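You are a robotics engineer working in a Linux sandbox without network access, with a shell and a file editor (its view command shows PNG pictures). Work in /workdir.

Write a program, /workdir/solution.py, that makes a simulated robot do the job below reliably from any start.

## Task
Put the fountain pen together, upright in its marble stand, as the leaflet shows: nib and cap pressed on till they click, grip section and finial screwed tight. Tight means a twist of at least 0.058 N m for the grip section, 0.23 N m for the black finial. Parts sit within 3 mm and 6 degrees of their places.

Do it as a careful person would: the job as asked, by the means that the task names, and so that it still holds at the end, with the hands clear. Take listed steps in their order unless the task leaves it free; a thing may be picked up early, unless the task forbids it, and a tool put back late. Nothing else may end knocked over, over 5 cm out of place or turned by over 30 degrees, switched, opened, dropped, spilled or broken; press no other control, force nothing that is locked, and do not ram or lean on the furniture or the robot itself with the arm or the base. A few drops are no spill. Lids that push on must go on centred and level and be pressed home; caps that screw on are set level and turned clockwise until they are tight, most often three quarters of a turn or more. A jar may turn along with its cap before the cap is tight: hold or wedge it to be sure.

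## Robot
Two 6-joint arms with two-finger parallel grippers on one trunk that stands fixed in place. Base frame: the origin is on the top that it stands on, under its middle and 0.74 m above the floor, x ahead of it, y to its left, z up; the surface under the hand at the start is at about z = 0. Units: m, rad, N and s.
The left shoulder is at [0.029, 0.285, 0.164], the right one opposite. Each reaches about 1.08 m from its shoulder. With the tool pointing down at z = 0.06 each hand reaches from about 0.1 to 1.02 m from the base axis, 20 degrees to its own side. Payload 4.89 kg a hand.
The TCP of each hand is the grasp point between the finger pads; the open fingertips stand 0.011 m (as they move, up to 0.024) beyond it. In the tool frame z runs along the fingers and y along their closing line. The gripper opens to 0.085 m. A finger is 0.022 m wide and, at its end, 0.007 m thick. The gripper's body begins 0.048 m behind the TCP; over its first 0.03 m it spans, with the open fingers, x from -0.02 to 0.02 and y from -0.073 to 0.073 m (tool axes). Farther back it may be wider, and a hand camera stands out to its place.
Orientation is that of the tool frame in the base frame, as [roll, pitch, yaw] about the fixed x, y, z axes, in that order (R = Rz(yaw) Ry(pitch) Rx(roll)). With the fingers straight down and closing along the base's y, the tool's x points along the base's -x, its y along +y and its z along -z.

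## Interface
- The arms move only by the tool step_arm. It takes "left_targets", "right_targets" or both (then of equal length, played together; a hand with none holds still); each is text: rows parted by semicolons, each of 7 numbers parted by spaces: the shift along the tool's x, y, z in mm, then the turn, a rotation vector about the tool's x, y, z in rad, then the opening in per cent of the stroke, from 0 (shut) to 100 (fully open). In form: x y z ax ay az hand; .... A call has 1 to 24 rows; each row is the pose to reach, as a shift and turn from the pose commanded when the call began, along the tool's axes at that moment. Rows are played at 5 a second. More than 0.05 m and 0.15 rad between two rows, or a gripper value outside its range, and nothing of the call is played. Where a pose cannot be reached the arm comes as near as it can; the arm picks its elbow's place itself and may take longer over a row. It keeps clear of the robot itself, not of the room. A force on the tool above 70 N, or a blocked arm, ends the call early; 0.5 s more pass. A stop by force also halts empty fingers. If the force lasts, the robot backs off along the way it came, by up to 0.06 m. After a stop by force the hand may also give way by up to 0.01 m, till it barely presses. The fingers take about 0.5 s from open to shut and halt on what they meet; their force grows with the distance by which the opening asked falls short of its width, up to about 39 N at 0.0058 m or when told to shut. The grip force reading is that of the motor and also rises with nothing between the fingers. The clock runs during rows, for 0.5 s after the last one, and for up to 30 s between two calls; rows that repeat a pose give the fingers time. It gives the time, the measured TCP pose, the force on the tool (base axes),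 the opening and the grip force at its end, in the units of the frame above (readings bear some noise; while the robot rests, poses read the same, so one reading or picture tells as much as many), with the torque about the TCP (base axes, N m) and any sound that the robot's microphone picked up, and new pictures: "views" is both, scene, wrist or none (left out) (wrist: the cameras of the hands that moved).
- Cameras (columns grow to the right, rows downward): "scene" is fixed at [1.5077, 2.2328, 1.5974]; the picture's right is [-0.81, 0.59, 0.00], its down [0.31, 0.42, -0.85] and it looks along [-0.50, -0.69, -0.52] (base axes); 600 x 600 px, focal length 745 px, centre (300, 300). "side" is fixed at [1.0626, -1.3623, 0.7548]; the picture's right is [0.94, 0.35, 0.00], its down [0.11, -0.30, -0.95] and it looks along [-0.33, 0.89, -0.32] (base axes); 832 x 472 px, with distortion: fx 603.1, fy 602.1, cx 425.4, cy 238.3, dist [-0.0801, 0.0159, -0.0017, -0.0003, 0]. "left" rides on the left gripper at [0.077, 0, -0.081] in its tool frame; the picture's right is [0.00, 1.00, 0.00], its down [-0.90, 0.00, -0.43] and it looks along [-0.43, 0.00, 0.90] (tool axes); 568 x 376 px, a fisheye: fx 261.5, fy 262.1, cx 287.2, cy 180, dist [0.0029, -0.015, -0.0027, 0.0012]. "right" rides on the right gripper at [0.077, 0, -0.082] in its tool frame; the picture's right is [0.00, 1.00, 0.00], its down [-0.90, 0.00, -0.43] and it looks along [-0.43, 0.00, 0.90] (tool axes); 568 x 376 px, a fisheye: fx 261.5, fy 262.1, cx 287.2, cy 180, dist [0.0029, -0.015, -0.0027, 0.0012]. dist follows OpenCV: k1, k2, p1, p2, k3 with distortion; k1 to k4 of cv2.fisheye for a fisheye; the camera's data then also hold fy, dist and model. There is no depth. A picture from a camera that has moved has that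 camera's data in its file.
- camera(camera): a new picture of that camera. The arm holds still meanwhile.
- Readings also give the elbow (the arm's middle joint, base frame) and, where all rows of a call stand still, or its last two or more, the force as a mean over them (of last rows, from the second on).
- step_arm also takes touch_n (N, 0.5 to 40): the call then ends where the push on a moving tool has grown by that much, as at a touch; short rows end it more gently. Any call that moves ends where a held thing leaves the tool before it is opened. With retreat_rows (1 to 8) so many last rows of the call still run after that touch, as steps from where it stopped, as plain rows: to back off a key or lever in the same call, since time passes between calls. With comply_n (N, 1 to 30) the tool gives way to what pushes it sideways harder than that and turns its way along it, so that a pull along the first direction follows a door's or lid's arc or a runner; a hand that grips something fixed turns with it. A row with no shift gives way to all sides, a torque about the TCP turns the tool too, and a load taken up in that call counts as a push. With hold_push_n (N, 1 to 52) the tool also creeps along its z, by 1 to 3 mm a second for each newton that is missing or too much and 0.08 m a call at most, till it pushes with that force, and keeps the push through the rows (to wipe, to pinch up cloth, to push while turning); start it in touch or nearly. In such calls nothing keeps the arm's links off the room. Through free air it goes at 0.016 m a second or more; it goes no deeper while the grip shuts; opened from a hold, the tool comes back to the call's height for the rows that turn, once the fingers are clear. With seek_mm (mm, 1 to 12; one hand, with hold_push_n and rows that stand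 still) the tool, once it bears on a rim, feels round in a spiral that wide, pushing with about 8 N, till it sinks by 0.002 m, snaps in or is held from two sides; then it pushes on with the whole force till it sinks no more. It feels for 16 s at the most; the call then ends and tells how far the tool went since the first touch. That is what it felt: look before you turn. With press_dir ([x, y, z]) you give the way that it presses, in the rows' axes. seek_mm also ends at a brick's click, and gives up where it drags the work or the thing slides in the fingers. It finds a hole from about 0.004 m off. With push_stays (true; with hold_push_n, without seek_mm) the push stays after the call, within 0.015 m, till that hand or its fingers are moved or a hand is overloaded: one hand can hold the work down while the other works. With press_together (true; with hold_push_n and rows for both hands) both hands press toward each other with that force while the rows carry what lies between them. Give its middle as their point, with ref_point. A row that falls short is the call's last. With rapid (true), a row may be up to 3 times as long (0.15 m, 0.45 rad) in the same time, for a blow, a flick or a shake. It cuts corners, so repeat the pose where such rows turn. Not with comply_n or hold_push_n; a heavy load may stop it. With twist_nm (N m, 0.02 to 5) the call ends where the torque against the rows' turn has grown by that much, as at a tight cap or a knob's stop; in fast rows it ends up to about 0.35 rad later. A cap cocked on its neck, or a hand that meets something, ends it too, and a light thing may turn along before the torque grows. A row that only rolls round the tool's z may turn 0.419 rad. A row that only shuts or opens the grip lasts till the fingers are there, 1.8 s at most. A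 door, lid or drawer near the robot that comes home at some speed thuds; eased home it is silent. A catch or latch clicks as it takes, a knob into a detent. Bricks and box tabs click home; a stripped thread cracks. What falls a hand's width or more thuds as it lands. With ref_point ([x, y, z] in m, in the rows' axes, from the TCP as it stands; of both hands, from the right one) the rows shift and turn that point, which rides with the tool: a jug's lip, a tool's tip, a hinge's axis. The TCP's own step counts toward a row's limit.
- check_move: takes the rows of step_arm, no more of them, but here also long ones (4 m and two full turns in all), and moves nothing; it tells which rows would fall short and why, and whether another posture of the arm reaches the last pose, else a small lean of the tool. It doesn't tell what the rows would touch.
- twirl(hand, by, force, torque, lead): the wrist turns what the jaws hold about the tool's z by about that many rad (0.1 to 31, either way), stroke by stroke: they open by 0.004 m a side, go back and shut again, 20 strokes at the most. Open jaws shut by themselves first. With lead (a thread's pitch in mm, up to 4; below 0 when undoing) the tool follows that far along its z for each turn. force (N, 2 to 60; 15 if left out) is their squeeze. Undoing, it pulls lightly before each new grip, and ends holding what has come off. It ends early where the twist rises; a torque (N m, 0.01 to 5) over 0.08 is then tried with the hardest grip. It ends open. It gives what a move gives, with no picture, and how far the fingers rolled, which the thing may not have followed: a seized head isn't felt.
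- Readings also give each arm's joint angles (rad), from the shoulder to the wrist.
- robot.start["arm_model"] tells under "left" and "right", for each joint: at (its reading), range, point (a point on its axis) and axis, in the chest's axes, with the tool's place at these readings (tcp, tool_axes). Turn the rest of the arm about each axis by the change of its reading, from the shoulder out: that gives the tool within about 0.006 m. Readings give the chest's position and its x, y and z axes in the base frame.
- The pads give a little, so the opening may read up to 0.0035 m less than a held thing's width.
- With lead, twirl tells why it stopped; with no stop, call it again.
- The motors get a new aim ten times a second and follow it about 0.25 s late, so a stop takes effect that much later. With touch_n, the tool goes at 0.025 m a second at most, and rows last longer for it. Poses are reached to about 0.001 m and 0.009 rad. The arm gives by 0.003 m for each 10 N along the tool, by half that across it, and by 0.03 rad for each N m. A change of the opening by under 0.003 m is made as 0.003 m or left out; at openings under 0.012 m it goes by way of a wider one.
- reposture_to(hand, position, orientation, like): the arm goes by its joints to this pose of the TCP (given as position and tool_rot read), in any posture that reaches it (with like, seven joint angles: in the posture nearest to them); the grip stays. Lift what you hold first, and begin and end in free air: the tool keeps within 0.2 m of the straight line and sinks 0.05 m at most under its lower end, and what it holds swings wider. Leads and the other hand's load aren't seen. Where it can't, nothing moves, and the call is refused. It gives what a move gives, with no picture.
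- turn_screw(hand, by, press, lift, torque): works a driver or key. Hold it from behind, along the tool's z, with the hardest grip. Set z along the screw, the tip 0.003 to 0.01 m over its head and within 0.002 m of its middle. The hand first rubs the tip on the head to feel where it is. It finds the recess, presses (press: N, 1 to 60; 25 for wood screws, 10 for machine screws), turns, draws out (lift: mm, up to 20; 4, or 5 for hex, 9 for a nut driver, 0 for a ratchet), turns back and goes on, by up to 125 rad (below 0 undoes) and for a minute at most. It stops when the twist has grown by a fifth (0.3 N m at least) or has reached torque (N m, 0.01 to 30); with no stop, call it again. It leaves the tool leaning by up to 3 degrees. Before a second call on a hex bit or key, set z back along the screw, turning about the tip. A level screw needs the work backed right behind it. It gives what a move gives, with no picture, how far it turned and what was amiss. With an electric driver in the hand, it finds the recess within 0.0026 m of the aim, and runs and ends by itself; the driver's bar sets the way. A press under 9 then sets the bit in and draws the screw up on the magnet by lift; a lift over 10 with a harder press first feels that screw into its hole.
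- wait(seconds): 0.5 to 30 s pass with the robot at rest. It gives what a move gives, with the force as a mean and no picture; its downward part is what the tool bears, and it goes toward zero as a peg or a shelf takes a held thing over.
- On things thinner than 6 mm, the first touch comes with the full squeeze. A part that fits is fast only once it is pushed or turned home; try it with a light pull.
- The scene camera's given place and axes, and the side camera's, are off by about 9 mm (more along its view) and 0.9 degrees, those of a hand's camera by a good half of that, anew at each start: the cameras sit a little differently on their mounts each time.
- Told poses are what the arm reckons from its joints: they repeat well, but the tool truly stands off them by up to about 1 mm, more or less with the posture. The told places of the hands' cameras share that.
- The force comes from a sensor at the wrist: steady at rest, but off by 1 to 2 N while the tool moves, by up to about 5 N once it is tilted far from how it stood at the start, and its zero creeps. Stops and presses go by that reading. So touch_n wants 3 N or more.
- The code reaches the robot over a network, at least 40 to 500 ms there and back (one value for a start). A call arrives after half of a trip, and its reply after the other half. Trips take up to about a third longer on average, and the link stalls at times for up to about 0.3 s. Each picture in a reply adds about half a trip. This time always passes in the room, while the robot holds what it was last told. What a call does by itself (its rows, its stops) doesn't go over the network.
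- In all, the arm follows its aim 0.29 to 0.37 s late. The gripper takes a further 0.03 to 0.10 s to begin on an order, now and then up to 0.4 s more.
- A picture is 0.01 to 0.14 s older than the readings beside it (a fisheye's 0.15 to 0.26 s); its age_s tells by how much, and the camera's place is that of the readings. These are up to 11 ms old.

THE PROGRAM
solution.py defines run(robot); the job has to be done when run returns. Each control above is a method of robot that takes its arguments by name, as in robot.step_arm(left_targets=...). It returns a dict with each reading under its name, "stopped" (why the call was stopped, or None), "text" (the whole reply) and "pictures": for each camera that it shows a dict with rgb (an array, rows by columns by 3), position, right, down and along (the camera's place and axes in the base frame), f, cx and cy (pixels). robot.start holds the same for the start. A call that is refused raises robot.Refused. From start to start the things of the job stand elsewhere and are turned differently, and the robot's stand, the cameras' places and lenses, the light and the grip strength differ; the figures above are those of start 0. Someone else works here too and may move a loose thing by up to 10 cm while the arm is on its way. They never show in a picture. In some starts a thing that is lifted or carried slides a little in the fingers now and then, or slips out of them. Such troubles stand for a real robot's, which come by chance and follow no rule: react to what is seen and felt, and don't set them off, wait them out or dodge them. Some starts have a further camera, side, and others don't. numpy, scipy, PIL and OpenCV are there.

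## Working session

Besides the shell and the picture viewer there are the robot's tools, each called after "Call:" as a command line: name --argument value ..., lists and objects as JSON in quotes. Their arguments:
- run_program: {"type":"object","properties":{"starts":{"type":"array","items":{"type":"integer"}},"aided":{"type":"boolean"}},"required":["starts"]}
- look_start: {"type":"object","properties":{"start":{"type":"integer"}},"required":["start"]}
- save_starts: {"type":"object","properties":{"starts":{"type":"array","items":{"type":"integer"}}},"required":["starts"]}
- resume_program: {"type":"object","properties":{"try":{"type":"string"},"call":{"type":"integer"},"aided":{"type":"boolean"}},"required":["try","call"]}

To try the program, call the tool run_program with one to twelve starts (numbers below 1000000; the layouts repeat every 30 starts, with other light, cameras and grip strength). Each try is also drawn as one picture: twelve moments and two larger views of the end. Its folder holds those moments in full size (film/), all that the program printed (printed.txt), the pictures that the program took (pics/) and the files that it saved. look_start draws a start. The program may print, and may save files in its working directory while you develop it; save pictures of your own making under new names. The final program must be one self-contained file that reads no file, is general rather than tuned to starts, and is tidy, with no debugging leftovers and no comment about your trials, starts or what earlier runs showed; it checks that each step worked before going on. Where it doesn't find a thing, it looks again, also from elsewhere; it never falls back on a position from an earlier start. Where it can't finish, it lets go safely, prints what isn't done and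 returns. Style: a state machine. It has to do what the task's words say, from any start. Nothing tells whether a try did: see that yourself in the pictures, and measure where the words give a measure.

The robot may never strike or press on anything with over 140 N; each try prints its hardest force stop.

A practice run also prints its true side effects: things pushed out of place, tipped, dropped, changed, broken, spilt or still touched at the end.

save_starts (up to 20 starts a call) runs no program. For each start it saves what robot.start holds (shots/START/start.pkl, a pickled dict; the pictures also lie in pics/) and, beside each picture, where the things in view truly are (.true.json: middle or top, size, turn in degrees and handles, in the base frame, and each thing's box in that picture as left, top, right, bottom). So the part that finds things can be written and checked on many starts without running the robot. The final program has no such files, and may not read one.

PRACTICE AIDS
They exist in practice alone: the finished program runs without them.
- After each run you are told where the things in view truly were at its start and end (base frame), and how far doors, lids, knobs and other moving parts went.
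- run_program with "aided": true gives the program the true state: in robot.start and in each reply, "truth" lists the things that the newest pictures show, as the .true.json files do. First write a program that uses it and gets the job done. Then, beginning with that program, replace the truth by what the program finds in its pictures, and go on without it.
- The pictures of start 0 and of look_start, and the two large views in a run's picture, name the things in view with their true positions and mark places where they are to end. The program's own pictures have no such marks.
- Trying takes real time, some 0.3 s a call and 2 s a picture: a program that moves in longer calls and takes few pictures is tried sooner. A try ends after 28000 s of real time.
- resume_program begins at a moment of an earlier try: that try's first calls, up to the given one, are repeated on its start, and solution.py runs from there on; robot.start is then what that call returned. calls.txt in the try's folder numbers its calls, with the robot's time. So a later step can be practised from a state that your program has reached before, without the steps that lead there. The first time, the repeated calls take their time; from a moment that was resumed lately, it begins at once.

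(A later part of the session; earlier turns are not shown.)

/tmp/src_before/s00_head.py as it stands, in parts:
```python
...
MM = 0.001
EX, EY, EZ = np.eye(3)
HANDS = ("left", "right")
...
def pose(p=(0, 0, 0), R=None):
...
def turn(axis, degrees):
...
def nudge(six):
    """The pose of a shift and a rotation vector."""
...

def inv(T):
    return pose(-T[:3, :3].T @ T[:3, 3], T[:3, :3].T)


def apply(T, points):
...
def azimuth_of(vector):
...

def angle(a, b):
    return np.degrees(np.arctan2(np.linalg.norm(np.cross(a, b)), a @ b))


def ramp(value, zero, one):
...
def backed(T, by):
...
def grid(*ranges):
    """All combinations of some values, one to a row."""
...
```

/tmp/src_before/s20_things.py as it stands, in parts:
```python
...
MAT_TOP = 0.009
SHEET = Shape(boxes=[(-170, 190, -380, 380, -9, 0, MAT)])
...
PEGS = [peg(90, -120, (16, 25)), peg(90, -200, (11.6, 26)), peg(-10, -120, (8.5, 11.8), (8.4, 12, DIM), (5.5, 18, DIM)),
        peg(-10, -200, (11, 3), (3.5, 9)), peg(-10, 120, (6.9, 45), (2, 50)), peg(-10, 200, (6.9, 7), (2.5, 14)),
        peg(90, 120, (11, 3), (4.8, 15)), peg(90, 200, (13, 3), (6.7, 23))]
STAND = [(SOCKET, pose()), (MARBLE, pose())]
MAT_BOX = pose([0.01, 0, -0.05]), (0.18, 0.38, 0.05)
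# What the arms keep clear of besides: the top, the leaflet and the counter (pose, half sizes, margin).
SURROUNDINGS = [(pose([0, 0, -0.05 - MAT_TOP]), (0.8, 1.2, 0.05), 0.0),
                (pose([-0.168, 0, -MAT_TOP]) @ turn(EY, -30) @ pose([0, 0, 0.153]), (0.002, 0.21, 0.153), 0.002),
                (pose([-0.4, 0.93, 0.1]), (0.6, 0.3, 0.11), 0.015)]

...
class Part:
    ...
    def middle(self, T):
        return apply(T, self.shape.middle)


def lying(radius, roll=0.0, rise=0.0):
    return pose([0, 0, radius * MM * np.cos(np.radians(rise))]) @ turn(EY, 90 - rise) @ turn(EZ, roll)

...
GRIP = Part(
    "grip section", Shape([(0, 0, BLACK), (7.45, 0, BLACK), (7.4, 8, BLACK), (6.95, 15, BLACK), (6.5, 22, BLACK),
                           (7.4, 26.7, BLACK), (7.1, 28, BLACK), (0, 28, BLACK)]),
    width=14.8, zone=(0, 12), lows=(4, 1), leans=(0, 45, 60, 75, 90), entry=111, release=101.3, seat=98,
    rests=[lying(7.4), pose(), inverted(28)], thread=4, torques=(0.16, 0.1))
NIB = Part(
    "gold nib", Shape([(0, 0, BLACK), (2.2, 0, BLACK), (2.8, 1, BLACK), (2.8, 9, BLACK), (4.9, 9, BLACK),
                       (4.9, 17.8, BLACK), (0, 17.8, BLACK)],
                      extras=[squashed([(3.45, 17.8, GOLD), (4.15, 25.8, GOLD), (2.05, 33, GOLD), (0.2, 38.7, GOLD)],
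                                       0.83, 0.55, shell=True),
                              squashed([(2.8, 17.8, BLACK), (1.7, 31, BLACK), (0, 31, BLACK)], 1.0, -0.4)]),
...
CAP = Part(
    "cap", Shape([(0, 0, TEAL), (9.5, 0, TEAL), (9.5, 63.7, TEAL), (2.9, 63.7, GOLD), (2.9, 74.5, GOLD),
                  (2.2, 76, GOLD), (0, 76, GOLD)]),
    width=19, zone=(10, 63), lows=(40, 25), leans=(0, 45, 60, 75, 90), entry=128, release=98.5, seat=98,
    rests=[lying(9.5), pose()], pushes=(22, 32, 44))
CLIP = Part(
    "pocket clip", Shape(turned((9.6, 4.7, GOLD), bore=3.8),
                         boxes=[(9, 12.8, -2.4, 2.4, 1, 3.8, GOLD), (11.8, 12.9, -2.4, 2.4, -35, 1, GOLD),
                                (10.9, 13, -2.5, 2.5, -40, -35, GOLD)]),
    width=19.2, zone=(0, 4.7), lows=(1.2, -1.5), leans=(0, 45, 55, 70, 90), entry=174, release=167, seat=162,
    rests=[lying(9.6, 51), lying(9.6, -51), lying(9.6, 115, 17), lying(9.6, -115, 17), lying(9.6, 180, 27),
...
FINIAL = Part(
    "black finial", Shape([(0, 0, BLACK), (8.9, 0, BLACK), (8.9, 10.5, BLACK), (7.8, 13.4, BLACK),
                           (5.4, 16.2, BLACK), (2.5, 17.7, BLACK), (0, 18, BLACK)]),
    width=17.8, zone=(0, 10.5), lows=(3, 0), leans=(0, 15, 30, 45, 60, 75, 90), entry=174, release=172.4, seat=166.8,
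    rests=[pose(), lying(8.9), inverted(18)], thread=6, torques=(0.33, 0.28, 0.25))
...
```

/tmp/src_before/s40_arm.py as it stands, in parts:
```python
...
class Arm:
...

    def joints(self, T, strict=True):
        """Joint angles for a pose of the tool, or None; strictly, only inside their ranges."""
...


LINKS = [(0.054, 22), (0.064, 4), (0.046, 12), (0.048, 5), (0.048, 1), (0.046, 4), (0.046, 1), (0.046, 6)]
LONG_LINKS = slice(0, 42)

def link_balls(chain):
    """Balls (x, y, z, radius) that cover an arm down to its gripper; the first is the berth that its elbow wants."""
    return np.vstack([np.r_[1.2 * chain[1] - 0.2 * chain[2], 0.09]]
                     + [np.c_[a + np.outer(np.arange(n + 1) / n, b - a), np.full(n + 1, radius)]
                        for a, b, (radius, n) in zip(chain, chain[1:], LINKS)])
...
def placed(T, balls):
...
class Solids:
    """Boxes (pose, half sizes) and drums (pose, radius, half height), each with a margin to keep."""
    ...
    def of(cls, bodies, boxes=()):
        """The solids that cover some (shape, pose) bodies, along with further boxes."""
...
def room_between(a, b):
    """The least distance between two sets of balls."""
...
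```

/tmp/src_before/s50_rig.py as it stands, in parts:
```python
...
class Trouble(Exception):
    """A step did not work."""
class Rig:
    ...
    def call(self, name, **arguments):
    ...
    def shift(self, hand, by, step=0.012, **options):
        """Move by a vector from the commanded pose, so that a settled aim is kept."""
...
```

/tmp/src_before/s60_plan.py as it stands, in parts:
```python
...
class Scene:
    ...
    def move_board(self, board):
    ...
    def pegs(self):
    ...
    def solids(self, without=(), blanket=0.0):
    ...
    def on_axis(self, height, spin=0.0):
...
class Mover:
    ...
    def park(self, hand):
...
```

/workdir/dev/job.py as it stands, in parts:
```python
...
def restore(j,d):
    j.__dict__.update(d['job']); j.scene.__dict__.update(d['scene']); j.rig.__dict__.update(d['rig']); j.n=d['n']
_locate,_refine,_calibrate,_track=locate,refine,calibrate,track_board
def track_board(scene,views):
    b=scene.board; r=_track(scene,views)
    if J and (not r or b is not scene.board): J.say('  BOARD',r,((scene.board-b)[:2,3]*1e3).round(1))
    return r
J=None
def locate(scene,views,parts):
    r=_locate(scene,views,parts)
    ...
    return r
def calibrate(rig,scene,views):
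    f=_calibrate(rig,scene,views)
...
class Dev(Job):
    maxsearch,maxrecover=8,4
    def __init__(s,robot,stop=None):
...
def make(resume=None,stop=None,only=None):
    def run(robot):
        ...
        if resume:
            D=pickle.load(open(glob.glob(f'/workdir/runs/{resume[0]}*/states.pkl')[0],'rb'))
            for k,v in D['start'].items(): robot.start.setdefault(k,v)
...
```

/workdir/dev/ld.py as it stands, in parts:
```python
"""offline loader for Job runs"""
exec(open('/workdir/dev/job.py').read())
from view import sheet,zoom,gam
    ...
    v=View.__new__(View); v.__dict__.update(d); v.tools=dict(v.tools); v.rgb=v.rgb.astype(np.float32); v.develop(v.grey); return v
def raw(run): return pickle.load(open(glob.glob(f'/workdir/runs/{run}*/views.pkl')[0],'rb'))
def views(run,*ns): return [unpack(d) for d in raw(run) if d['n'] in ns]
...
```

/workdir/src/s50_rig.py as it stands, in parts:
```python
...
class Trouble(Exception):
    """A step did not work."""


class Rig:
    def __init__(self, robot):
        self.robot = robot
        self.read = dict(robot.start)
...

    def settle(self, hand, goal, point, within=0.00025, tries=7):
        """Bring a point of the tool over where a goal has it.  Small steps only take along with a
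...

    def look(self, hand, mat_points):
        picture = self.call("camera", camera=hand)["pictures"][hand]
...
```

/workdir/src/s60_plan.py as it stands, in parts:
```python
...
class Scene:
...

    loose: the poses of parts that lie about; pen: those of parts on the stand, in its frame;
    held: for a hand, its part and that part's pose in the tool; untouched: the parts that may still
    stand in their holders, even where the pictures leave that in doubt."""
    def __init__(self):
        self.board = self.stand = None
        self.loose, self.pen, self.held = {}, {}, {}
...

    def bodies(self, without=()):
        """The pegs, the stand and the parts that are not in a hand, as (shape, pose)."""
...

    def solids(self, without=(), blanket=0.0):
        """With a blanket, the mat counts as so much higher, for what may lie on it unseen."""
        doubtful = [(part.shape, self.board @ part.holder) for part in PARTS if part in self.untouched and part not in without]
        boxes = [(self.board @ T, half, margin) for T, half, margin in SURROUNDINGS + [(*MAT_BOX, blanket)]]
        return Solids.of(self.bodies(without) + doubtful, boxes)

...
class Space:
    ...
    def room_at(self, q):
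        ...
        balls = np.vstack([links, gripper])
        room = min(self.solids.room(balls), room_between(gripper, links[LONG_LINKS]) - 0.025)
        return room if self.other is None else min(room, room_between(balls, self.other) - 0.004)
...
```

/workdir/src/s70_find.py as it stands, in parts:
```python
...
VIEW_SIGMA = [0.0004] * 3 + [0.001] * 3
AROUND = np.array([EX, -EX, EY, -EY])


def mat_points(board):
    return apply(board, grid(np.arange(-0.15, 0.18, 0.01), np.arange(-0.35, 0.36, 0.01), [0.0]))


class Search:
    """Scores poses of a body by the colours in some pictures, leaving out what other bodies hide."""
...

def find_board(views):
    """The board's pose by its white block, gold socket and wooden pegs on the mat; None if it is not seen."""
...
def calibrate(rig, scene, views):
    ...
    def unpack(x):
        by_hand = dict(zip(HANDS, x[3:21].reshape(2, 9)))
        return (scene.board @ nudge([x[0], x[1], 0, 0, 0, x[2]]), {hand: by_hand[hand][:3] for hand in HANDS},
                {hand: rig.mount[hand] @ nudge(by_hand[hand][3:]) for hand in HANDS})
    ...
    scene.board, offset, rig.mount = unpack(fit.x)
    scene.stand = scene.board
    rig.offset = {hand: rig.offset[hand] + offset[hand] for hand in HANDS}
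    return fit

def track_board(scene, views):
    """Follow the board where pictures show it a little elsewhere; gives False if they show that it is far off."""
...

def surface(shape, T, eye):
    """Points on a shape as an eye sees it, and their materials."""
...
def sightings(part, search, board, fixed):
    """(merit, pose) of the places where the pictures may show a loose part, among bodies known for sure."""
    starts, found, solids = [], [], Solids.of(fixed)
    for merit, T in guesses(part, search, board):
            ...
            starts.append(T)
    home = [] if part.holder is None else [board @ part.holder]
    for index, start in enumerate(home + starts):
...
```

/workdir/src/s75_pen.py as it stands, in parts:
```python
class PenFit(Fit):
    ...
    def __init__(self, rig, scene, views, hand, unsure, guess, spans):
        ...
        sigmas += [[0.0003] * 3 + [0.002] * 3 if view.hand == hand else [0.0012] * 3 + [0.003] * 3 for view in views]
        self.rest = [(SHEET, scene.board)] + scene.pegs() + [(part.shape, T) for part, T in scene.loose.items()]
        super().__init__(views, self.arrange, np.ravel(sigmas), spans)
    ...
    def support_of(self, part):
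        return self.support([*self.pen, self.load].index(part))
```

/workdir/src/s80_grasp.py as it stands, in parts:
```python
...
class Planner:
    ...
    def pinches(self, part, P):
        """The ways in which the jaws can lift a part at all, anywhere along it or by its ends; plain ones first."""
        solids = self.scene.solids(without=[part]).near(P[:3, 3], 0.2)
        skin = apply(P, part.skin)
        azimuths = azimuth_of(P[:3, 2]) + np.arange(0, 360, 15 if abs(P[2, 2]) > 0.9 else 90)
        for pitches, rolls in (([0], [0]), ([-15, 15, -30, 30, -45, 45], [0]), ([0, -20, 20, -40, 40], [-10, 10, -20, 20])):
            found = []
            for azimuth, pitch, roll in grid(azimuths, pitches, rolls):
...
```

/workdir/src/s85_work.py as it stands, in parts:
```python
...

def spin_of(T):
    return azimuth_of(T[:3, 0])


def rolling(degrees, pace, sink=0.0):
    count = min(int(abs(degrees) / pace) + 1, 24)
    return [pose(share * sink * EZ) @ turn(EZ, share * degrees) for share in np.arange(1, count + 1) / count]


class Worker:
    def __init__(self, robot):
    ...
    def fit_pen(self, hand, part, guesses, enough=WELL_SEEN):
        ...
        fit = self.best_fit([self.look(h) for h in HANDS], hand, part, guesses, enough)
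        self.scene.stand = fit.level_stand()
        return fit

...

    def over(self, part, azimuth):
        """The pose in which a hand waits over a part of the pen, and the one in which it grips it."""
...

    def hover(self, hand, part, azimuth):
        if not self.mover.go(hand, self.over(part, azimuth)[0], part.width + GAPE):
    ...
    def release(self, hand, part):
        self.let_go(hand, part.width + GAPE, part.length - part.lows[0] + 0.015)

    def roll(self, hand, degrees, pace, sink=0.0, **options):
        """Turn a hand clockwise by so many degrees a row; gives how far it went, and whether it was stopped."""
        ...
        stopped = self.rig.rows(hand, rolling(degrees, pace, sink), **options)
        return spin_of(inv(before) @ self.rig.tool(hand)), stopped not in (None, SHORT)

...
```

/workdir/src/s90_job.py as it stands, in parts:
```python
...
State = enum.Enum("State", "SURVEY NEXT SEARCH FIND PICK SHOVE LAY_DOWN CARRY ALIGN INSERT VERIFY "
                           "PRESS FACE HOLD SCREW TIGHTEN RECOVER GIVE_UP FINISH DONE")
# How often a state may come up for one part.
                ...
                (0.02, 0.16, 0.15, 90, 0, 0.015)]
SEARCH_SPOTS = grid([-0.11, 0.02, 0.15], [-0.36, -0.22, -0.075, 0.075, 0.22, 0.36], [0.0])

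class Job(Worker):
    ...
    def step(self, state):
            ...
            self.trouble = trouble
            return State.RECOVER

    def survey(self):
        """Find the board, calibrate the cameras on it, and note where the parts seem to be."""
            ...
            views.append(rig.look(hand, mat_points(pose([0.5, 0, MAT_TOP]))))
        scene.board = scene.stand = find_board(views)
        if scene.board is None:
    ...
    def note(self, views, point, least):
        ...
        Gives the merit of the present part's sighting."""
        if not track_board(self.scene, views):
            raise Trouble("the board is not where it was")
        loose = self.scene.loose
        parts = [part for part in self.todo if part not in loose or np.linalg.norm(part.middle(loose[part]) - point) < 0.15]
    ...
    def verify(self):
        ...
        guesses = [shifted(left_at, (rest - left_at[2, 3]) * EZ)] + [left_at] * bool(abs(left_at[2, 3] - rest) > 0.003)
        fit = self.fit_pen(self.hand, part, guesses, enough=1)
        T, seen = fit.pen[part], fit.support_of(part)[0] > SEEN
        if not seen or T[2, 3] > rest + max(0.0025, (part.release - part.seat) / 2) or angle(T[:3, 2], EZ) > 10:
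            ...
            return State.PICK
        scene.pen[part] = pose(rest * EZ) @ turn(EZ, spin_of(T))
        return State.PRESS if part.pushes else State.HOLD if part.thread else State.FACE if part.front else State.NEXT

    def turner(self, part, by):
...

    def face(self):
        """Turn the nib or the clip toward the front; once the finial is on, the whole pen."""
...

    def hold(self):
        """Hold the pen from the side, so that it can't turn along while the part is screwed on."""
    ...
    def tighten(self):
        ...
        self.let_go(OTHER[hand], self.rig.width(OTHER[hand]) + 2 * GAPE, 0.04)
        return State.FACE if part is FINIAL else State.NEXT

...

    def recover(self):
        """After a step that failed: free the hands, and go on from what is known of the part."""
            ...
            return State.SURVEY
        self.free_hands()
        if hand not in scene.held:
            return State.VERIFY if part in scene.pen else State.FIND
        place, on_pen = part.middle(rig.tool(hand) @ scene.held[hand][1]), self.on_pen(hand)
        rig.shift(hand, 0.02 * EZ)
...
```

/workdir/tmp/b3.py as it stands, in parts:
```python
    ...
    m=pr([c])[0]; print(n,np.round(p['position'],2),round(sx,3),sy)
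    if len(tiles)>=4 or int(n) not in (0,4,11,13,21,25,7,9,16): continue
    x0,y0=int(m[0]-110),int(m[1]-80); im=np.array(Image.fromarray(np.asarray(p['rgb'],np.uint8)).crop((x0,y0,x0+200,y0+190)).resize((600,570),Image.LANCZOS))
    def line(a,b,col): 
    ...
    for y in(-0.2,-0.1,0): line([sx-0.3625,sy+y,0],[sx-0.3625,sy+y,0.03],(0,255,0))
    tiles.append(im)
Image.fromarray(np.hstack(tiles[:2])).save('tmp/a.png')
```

View /workdir/tmp/a.png

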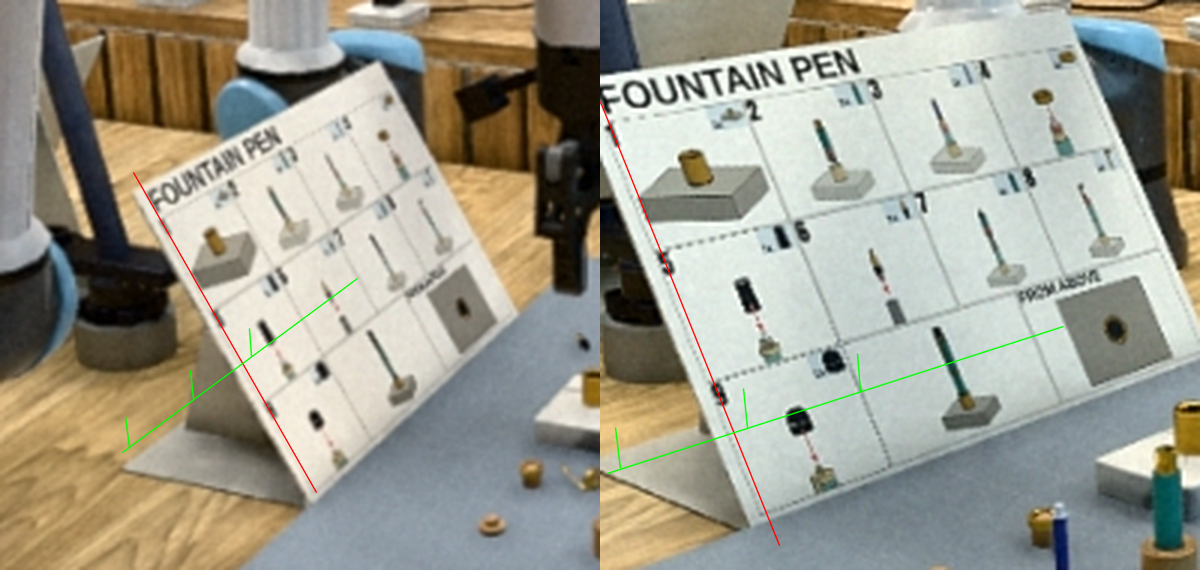

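```bash
cd /workdir; sed -i 's/(0,4,11,13,21,25,7,9,16)/(20,10)/; s/; print(n,np.round.*$//; s/x0,y0=int(m\[0\]-110),int(m\[1\]-80)/x0,y0=int(m[0]-(150 if n=="20" else 70)),int(m[1]-80)/' tmp/b3.py; python - <<'E'
s=open('/workdir/tmp/b3.py').read()
s=s.replace("    tiles.append(im)","    sg=1 if n=='10' else -1\n    line([sx-0.3625,sy+sg*0.125,0],[sx-0.30,sy+sg*0.125,0.23],(0,0,255)); line([sx-0.168,sy+0.21,0],[sx-0.321,sy+0.21,0.265],(255,0,0))\n    tiles.append(im)")
open('/workdir/tmp/b3.py','w').write(s)
E
python tmp/b3.py
```

```text
(no output)
```

View /workdir/tmp/a.png

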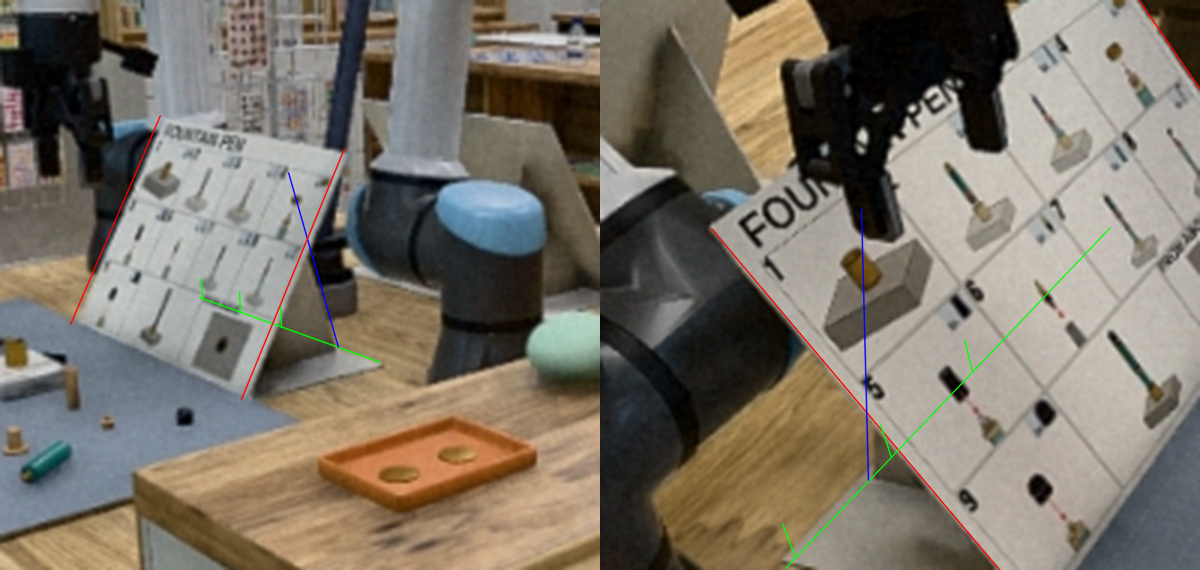

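```bash
cd /workdir; cat > dev/q6.py <<'E'
"""grip section: right way round against end for end, in ALIGN and VERIFY"""
exec(open('/workdir/dev/ld.py').read())
import sys
for run in sys.argv[1:]:
    D=raw(run); out=[]
    for a,b in zip(D,D[1:]):
        if a['hand']=='left' and b['hand']=='right' and b['n']==a['n']+1 and a['tag']==b['tag'] and a['tag'] in('tion ALIGN','tion VERIFY') and len(out)<5:
            V=[unpack(a),unpack(b)]; j=job_at(V[-1]); sc=j.scene; held=GRIP not in sc.pen
            g=sc.held[j.hand][1] if held else sc.pen[GRIP]
            f=[j.best_fit(V,j.hand,GRIP,[x],1) for x in (g,g@inverted(28))]
            out.append('%s %.2f/%d %.2f/%d'%(a['tag'][5],*f[0].support_of(GRIP),*f[1].support_of(GRIP)))
    print(run,' | '.join(out),flush=True)
E
python dev/q6.py 032_start19 032_start1 032_start6 032_start7 032_start11 032_start16 032_start29 031_start22 026_start0
```

```text
032_start19 A 0.71/57 0.84/68 | A 0.65/51 0.77/61 | A 0.67/53 0.78/63 | V 0.61/111 0.82/151 | V 0.63/81 0.76/97
032_start1 A 0.85/55 0.78/53 | A 0.79/53 0.74/50 | V 0.90/157 0.62/109
032_start6 A 0.91/45 0.87/44 | A 0.92/52 0.81/48 | V 0.90/146 0.64/100
032_start7 A 0.90/51 0.84/51 | A 0.82/48 0.75/48 | V 0.86/149 0.62/105
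032_start11 A 0.96/55 0.91/54 | A 0.90/51 0.83/48 | V 0.89/153 0.64/108
032_start16 A 0.85/55 0.78/53 | A 0.79/53 0.74/50 | V 0.90/157 0.62/109
032_start29 A 0.90/60 0.86/57 | A 0.88/64 0.87/64 | A 0.87/64 0.86/63 | V 0.79/152 0.55/103
031_start22 A 0.76/39 0.76/38 | A 0.70/42 0.70/43 | V 0.81/117 0.62/90
026_start0 A 0.90/91 0.76/74 | A 0.74/70 0.61/62 | A 0.76/73 0.63/64 | V 0.81/145 0.59/106
```

```bash
cd /workdir; cp -r src tmp/src_032; cd dev; cat > h1.py <<'E'
from ed import *
sub('/workdir/dev/ld.py',"glob.glob(f'/workdir/runs/{run}*/views.pkl')[0]","sorted(glob.glob(f'/workdir/runs/{run}*/views.pkl'),key=len)[0]")
sub('/workdir/dev/job.py',"glob.glob(f'/workdir/runs/{resume[0]}*/states.pkl')[0]","sorted(glob.glob(f'/workdir/runs/{resume[0]}*/states.pkl'),key=len)[0]")
sub('/workdir/dev/job.py',"maxsearch,maxrecover=8,4","maxsearch,maxrecover=25,6")
sub('/workdir/dev/job.py',"j.rig.__dict__.update(d['rig']); j.n=d['n']","j.rig.__dict__.update(d['rig']); j.n=d['n']\n    if j.scene.site is None: j.scene.site=j.scene.board")
between('/workdir/dev/job.py',"_locate,_refine,_calibrate,_track=","J=None","""_locate,_refine,_calibrate,_track=locate,refine,calibrate,track
def track(T,*a,**k):
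    r=_track(T,*a,**k)
    if J and (r is None or r is not T): J.say('  TRACK',len(a[0]),None if r is None else ((r-T)[:2,3]*1e3).round(1))
    return r
""")
# head
sub('s00_head.py','''def angle(a, b):''','''def spin_of(T):
    return azimuth_of(T[:3, 0])


def angle(a, b):''')
sub('s00_head.py','''def inv(T):''','''def planar(x, y, yaw):
    return nudge([x, y, 0, 0, 0, yaw])


def inv(T):''')
sub('s85_work.py','''def spin_of(T):
    return azimuth_of(T[:3, 0])


''','')
# things
sub('s20_things.py','''the top, the leaflet and the counter (pose, half sizes, margin).''','''the top, the leaflet, its prop and the counter (pose, half sizes, margin).''')
sub('s20_things.py','''                (pose([-0.4, 0.93, 0.1])''','''                (pose([-0.3625, 0, -MAT_TOP]) @ turn(EY, 15) @ pose([0.01, 0, 0.12]), (0.01, 0.125, 0.12), -0.004),
                (pose([-0.4, 0.93, 0.1])''')
sub('s20_things.py','torques=(0.16, 0.1))','torques=(0.21, 0.16, 0.1))')
sub('s20_things.py','''        return apply(T, self.shape.middle)
''','''        return apply(T, self.shape.middle)

    def end_for_end(self, T):
        return T @ inverted(self.length / MM)
''')
# arm
sub('s40_arm.py','''    def joints(self, T, strict=True):''','''    def ahead(self, q):
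        """How far the wrist is out from the base's axis; near it, the arm would have to swing round."""
        return self.UPPER * np.sin(q[1]) + self.FORE * np.sin(q[1] + q[2]) + self.WRIST * np.cos(q[1] + q[2] - q[3])

    def joints(self, T, strict=True):''')
sub('s40_arm.py','''LONG_LINKS = slice(0, 42)''','''LONG_LINKS = slice(0, 43)''')
between('s40_arm.py','''    """Balls (x, y, z, radius) that cover an arm''','''                     + [np.c_[a''','''    """Balls (x, y, z, radius) that cover an arm down to its gripper, its shoulder's cap and its elbow's berth."""
    inward = chain[1] - chain[2]
    return np.vstack([np.r_[chain[0] + 0.15 * inward, 0.06], np.r_[chain[1] + 0.2 * inward, 0.09]]
''')
# rig
sub('s50_rig.py','''    """A step did not work."""
''','''    """A step did not work."""


class Moved(Trouble):
    """The board or the stand is not where it was."""
''')
sub('s50_rig.py','within=0.00025, tries=7','within=0.00025, tries=12')
sub('s50_rig.py','''    def look(self, hand, mat_points):''','''    def mend_posture(self, hand, refuge):
        """If an arm has left its usual posture, take it to a pose in that posture."""
        arm = self.arms[hand]
        usual = arm.joints(self.tool(hand), strict=False)
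        if usual is None or np.abs(usual - np.delete(self.read[hand + "_joint angles"], 2)).max() > 0.3:
            self.call("reposture_to", hand=hand, position=refuge[:3, 3].tolist(),
                      orientation=Rotation.from_matrix(refuge[:3, :3]).as_euler("xyz").tolist(),
                      like=np.insert(arm.joints(refuge), 2, 0).tolist())

    def look(self, hand, mat_points):''')
# plan
sub('s60_plan.py','''    loose: the poses of parts that lie about; pen: those of parts on the stand, in its frame;
''','''    site: the board's first pose, from which the surroundings are reckoned;
    loose: the poses of parts that lie about; pen: those of parts on the stand, in its frame;
''')
sub('s60_plan.py','self.board = self.stand = None','self.site = self.board = self.stand = None')
sub('s60_plan.py','''        boxes = [(self.board @ T, half, margin) for T, half, margin in SURROUNDINGS + [(*MAT_BOX, blanket)]]
        return Solids.of(self.bodies(without) + doubtful, boxes)''','''        boxes = [(self.site @ T, half, margin) for T, half, margin in SURROUNDINGS]
        return Solids.of(self.bodies(without) + doubtful, boxes + [(self.board @ MAT_BOX[0], MAT_BOX[1], blanket)])''')
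between('s60_plan.py','''    def bodies(self, without=()):''','''    def solids(''','''    def on_stand(self, without=()):
        return [(shape, self.stand @ T) for shape, T in STAND + [(p.shape, T) for p, T in self.pen.items() if p not in without]]

    def lying_about(self, without=()):
        return [(part.shape, T) for part, T in self.loose.items() if part not in without]

    def bodies(self, without=()):
        """The pegs, the stand and the parts that are not in a hand, as (shape, pose)."""
        return self.pegs() + self.on_stand(without) + self.lying_about(without)

''')
sub('s60_plan.py','room_between(gripper, links[LONG_LINKS]) - 0.025)','room_between(gripper, links[LONG_LINKS]) - 0.025, self.arm.ahead(q) - 0.16)')
# find
between('s70_find.py','def find_board(views):','def calibrate(','''def find_marks(views, marks, yaws):
    """The pose, on the mat's level, in which some (points, material) marks look most like their materials; or None."""
    search = Search(views)

    def best(xs, ys, yaws):
        poses = np.array([turn(EZ, yaw) for yaw in yaws])[None].repeat(len(xs) * len(ys), 0)
        poses[:, :, :3, 3] = grid(xs, ys, [MAT_TOP])[:, None]
        poses = poses.reshape(-1, 4, 4)
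        merit = np.prod([search.shares(poses, *group) + 0.05 for group in marks], axis=0)
        return poses[merit.argmax()], merit.max()

    rough = best(np.arange(0.3, 0.8, 0.006), np.arange(-0.35, 0.35, 0.006), sorted(yaws, key=abs))[0]
    near = np.arange(-0.012, 0.0121, 0.002)
    T, merit = best(rough[0, 3] + near, rough[1, 3] + near, spin_of(rough) + np.array(sorted(range(-12, 13), key=abs)))
    return T if merit > 0.47 ** len(marks) else None


''')
sub('s70_find.py','''AROUND = np.array([EX, -EX, EY, -EY])
''','''AROUND = np.array([EX, -EX, EY, -EY])
RING = np.array([[x, y, 0] for x in (-1, 0, 1) for y in (-1, 0, 1) if x or y])
PEG_MIDDLES = np.array([apply(T, shape.middle) for shape, T in PEGS])
# Points by whose colours the stand and the board are found.
STAND_MARKS = [(RING * [0.03, 0.04, 0] + 0.022 * EZ, WHITE), (np.outer([0.034, 0.042, 0.05], EZ), GOLD),
               (RING * [0.065, 0.075, 0], MAT)]
PEG_MARKS = [(PEG_MIDDLES, WOOD), (PEG_MIDDLES * [1, 1, 0] - 0.035 * EX, MAT)]
''')
sub('s70_find.py','scene.board @ nudge([x[0], x[1], 0, 0, 0, x[2]]), {hand','scene.board @ planar(*x[:3]), {hand')
sub('s70_find.py','    scene.stand = scene.board\n','    scene.site = scene.stand = scene.board\n')
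between('s70_find.py','def track_board(scene, views):','def surface(','''def track(T, bodies, rest, views, doubt=1.0):
    """The pose of some bodies on the level, followed where pictures show them a little elsewhere; None if far off."""
    def model(x):
        carried = [(shape, T @ planar(*x[:3]) @ inv(T) @ place) for shape, place in bodies]
        return [(view.T @ nudge(error), carried, rest + view.hands()) for view, error in zip(views, x[3:].reshape(-1, 6))]

    fit = Fit(views, model, [0.004, 0.004, 0.01 * doubt] + VIEW_SIGMA * len(views), spans=(10, 7, 5, 3, 2))
    share, count = fit.support()
    if share > 0.45 and count > 60 and np.linalg.norm(fit.x[:3] * [1, 1, 0.2]) > 0.002:
        return T @ planar(*fit.x[:3])
    return T if share > 0.3 or len(fit.owner) < 120 else None


def follow(scene, views, doubt=1.0):
    """Check the poses of the board and the stand against some pictures."""
    board = track(scene.board, scene.pegs(), scene.on_stand() + scene.lying_about() + [(SHEET, scene.board)], views, doubt)
    if board is None:
        raise Moved("the board is not where it was")
    scene.move_board(board)
    stand = track(scene.stand, scene.on_stand(), scene.pegs() + scene.lying_about() + [(SHEET, board)], views, doubt)
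    if stand is None:
        raise Moved("the stand is not where it was")
    scene.stand = stand


''')
between('s70_find.py','''    home = [] if part.holder is None''','def locate(','''
    def judge(start, at_home=False):
        views = search.best_views(part, start)
        if not views:
            return 0.0, start
        T, fit = refine(part, start, [search.views[i] for i in views[::-1]], fixed + [(SHEET, board)], level=at_home)
        share, count = fit.support()
        colour = np.mean(sorted(search.colour(i, part, T) for i in views)[-2:])
        depth, room = sunk(part, T, board), solids.room(placed(T, part.balls))
        likely = 1.3 if at_home else ramp(depth, -0.02, -0.004) * ramp(depth, 0.007, 0.003) * ramp(room, -0.005, -0.002)
        return share * min(count / 25, 1) * (0.3 + 0.7 * colour) * likely, T

    found = sorted(map(judge, starts), key=lambda sighting: -sighting[0])
    found += [judge(part.end_for_end(T)) for _, T in found[:2] if part in (GRIP, FINIAL)]
    return found if part.holder is None else [judge(board @ part.holder, at_home=True)] + found


''')
sub('s70_find.py','starts, found, solids = [], [], Solids.of(fixed)','starts, solids = [], Solids.of(fixed)')
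sub('s75_pen.py','scene.pegs() + [(part.shape, T) for part, T in scene.loose.items()]','scene.pegs() + scene.lying_about()')
sub('s75_pen.py','''        return self.support([*self.pen, self.load].index(part))
''','''        return self.support([*self.pen, self.load].index(part))

    def stand_missing(self):
        """Whether the stand should show well in the pictures, and doesn't."""
        own = self.owner >= len(self.pen) + bool(self.load)
        return own.sum() > 100 and self.agrees[own].mean() < 0.2
''')
# grasp
sub('s80_grasp.py','''anywhere along it or by its ends; plain ones first."""''','''anywhere along it or by its ends; plain ones first.

        One that stands on its head is taken aslant, so that it can be laid on its side."""''')
sub('s80_grasp.py','''        for pitches, rolls in (([0], [0]), ([-15, 15, -30, 30, -45, 45], [0]), ([0, -20, 20, -40, 40], [-10, 10, -20, 20])):
''','''        tiers = [([0], [0]), ([-15, 15, -30, 30, -45, 45], [0]), ([0, -20, 20, -40, 40], [-10, 10, -20, 20])]
        for pitches, rolls in [([-50, 50], [0])] * bool(P[2, 2] < -0.9) + tiers:
''')
# work
sub('s85_work.py','''        self.scene.stand = fit.level_stand()
''','''        if fit.stand_missing():
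            raise Moved("the stand is not where it was")
        self.scene.stand = fit.level_stand()
''')
between('s85_work.py','''    def over(self, part, azimuth):''','''    def hover(''','''    def headroom(self, part):
        """How far a hand has to rise from its grip on a part of the pen to be clear above it all."""
        pen = self.scene.pen
        return max(T[2, 3] + p.length for p, T in pen.items()) - pen[part][2, 3] - part.lows[0] + 0.015

    def over(self, part, azimuth):
        """The pose in which a hand waits over a part of the pen, and the one in which it grips it."""
        tool = self.scene.stand @ from_above(part, self.scene.pen[part][2, 3], azimuth)
        return backed(tool, self.headroom(part)), tool

''')
sub('s85_work.py','part.width + GAPE, part.length - part.lows[0] + 0.015)','part.width + GAPE, self.headroom(part))')
# job
sub('s90_job.py','''"PRESS FACE HOLD SCREW TIGHTEN RECOVER GIVE_UP FINISH DONE")''','''"PRESS FACE REFACE HOLD SCREW TIGHTEN SQUARE RELOCATE RECOVER GIVE_UP FINISH DONE")''')
sub('s90_job.py','grid([-0.11, 0.02, 0.15], [-0.36, -0.22, -0.075, 0.075, 0.22, 0.36], [0.0])','grid([0.15, 0.02, -0.11], [0.36, 0.22, 0.075, -0.075, -0.22, -0.36], [0.0])')
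sub('s90_job.py','''            return State.RECOVER

''','''            return State.RELOCATE if isinstance(trouble, Moved) else State.RECOVER

''')
sub('s90_job.py','scene.board = scene.stand = find_board(views)','scene.site = scene.board = scene.stand = find_marks(views, STAND_MARKS + PEG_MARKS[:1], [0])')
sub('s90_job.py','''        if not track_board(self.scene, views):
            raise Trouble("the board is not where it was")
''','''        follow(self.scene, views)
''')
sub('s90_job.py','''        fit = self.fit_pen(self.hand, part, guesses, enough=1)
        T, seen''','''        fit = self.fit_pen(self.hand, part, guesses + [part.end_for_end(left_at)] * (part is GRIP), enough=1)
        T, seen''')
sub('s90_job.py','''        scene.pen[part] = pose(rest * EZ) @ turn(EZ, spin_of(T))
        return State.PRESS if part.pushes else State.HOLD if part.thread else State.FACE if part.front else State.NEXT
''','''        scene.pen[part] = pose((np.clip(T[2, 3], part.seat, rest) if part.thread else rest) * EZ) @ turn(EZ, spin_of(T))
        return {GRIP: State.HOLD, NIB: State.PRESS, CAP: State.PRESS, CLIP: State.FACE, FINIAL: State.REFACE}.get(part, State.NEXT)
''')
between('s90_job.py','''    def face(self):''','''    def hold(self):''','''    def faces_front(self, shown, handle, attempt):
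        """Whether the nib or the clip faces the front; if it doesn't, a hand turns it by a part of the pen."""
        rig, scene = self.rig, self.scene
        azimuth, by = self.turner(handle, -spin_of(scene.pen[shown]))
        self.hover(self.hand, handle, azimuth)
        if attempt == 1:
            waiting, gripping = self.over(handle, azimuth)
            tools = [waiting] + [gripping @ turn(EZ, spin) for spin in np.linspace(0, -by, 5)]
            best = scene.stand[:3, 1 if shown is NIB else 0]
            self.post(self.hand, tools, handle.width, ring_marks(scene.on_axis(0.142), 0.006, -0.006, 0.012),
                      lambda along: 0.1 + (along @ best) ** 2 * (shown is NIB or along @ best < 0))
        spins = (0, 40, -40, 80, -80, 130, -130, 180) if attempt == 1 else (0, 15, -15)
        fit = self.fit_pen(self.hand, shown, [scene.pen[shown] @ turn(EZ, spin) for spin in spins], enough=1)
        spin = spin_of(fit.pen[shown])
        scene.pen[shown] = pose(shown.seat * EZ) @ turn(EZ, spin)
        if abs(spin) < (3 if shown is NIB else 2) or attempt > 5:
            self.doubts += [f"the {shown.name} faces {spin:.0f} degrees off the front"] * bool(abs(spin) > 5)
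            return True
        azimuth, by = self.turner(handle, -spin)
        self.hover(self.hand, handle, azimuth)
        self.seize(self.hand, handle, azimuth, fit.axis)
        done, _ = self.roll(self.hand, -by, 10, lift=0.0015 * (handle is CLIP))
        self.release(self.hand, handle)
        scene.pen[shown] = scene.pen[shown] @ turn(EZ, -done)
        return False

    def face(self):
        """Turn the nib or the clip toward the front."""
        return State.NEXT if self.faces_front(self.part, self.part, self.visits[State.FACE]) else State.FACE

    def reface(self):
        """The finial's thread takes with a jolt that may swing the loose clip round: turn that back."""
        return State.HOLD if self.faces_front(CLIP, CLIP, self.visits[State.REFACE]) else State.REFACE

    def square(self):
        """The pen creeps round in the holding hand while the finial is tightened: turn all of it back."""
        return State.NEXT if self.faces_front(CLIP, FINIAL, self.visits[State.SQUARE]) else State.SQUARE

''')
sub('s90_job.py','return State.FACE if part is FINIAL else State.NEXT','return State.SQUARE if part is FINIAL else State.NEXT')
sub('s90_job.py','''    def recover(self):''','''    def relocate(self):
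        """The board or the stand has been moved: find both again from high up."""
        rig, scene = self.rig, self.scene
        self.free_hands()
        for hand in sorted(HANDS, key=lambda hand: -rig.tool(hand)[2, 3]):
            rig.shift(hand, max(0.25 - rig.tool(hand)[2, 3], 0.02) * EZ, 0.03)
            self.mover.park(hand)
        views = [self.look(hand) for hand in HANDS]
        board, stand = find_marks(views, PEG_MARKS, range(-15, 16, 3)), find_marks(views, STAND_MARKS, range(-75, 91, 15))
        scene.move_board(scene.board if board is None else board)
        scene.stand = scene.stand if stand is None else stand
        follow(scene, views, doubt=10)
        return State.RECOVER

    def recover(self):''')
sub('s90_job.py','''        self.free_hands()
        if hand not in scene.held:''','''        self.free_hands()
        for arm in HANDS:
            rig.mend_posture(arm, self.mover.PARKED[arm])
        if hand not in scene.held:''')
between('s85_work.py','''def rolling(''','''class Worker''','''def rolling(degrees, pace, sink=0.0):
    count = min(int(abs(degrees) / pace) + 1, 22)
    return [pose(share * sink * EZ) @ turn(EZ, share * degrees) for share in np.arange(1, count + 1) / count]


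''')
between('s85_work.py','''    def roll(self''','''        return spin_of(inv(before)''','''    def roll(self, hand, degrees, pace, sink=0.0, lift=0.0, **options):
        """Turn a hand clockwise by so many degrees a row, sinking along or lifted meanwhile.

        Gives how far it went, and whether it was stopped."""
        before, rows = self.rig.tool(hand), rolling(degrees, pace, sink)
        if lift:
            rows = [backed(row, lift) for row in [pose()] + rows] + rows[-1:]
        stopped = self.rig.rows(hand, rows, **options)
''')
E
PYTHONPATH=. python h1.py && cat g1.py | head -40
```

```text
from off import *
st=pickle.load(open('/workdir/shots/0/start.pkl','rb'))
class R: start=st
def true_pose(p,tr,flip=0):
    T=turn(EZ,tr['yaw']+(270 if p is CLIP else 90+flip))@(p.rests[1] if p is CLIP else p.rests[0]); m=p.middle(T)
    return shifted(T,[tr['centre'][0]-m[0],tr['centre'][1]-m[1],MAT_TOP])
def true_scene(s,flip=0):
    t=truth(s); sc=Scene(); c=t['marble pen stand']['centre']; sc.board=sc.stand=pose([c[0],c[1],MAT_TOP])
    for p in PARTS: sc.loose[p]=sc.board@p.holder if p.holder is not None else true_pose(p,t[NAMES[p.name]],flip)
    return sc
if __name__=='__main__':
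  import sys
  for s in map(int,sys.argv[2:]):
    sc=true_scene(s,int(sys.argv[1])); rig=Rig(R); pl=Planner(Mover(rig,sc)); out=[]; t0=time.time()
    for p in PARTS:
        rooms={}; P=sc.loose[p]
        G=best_first(itertools.islice(pl.direct(p,P,rooms),12))
        if G: o='%.1f%s%d/%d%s'%(G[0].merit,G[0].hand[0],G[0].style[0],G[0].style[1],'t' if G[0].opening-p.width<0.006 else '')
        else:
            o='NONE'
            for g in itertools.islice(pl.reachable(p,pl.pinches(p,P)),4):
                Q=next(pl.resting_places(g.hand,p,inv(g.tool)@P,P,rooms),None); o='NOSPOT'
                if Q is not None: o='RELAY%s%.1f w%.0f'%(g.hand[0],g.merit,g.width*1e3); break
        out.append(p.name[-4:]+':'+o)
        del sc.loose[p]; sc.pen[p]=pose(p.seat*EZ)
    print(s,' '.join(out[3:]),'%.0fs'%(time.time()-t0), [o for o in out[:3] if '0/0' not in o[8:] or 't' in o[5:]],flush=True)
```

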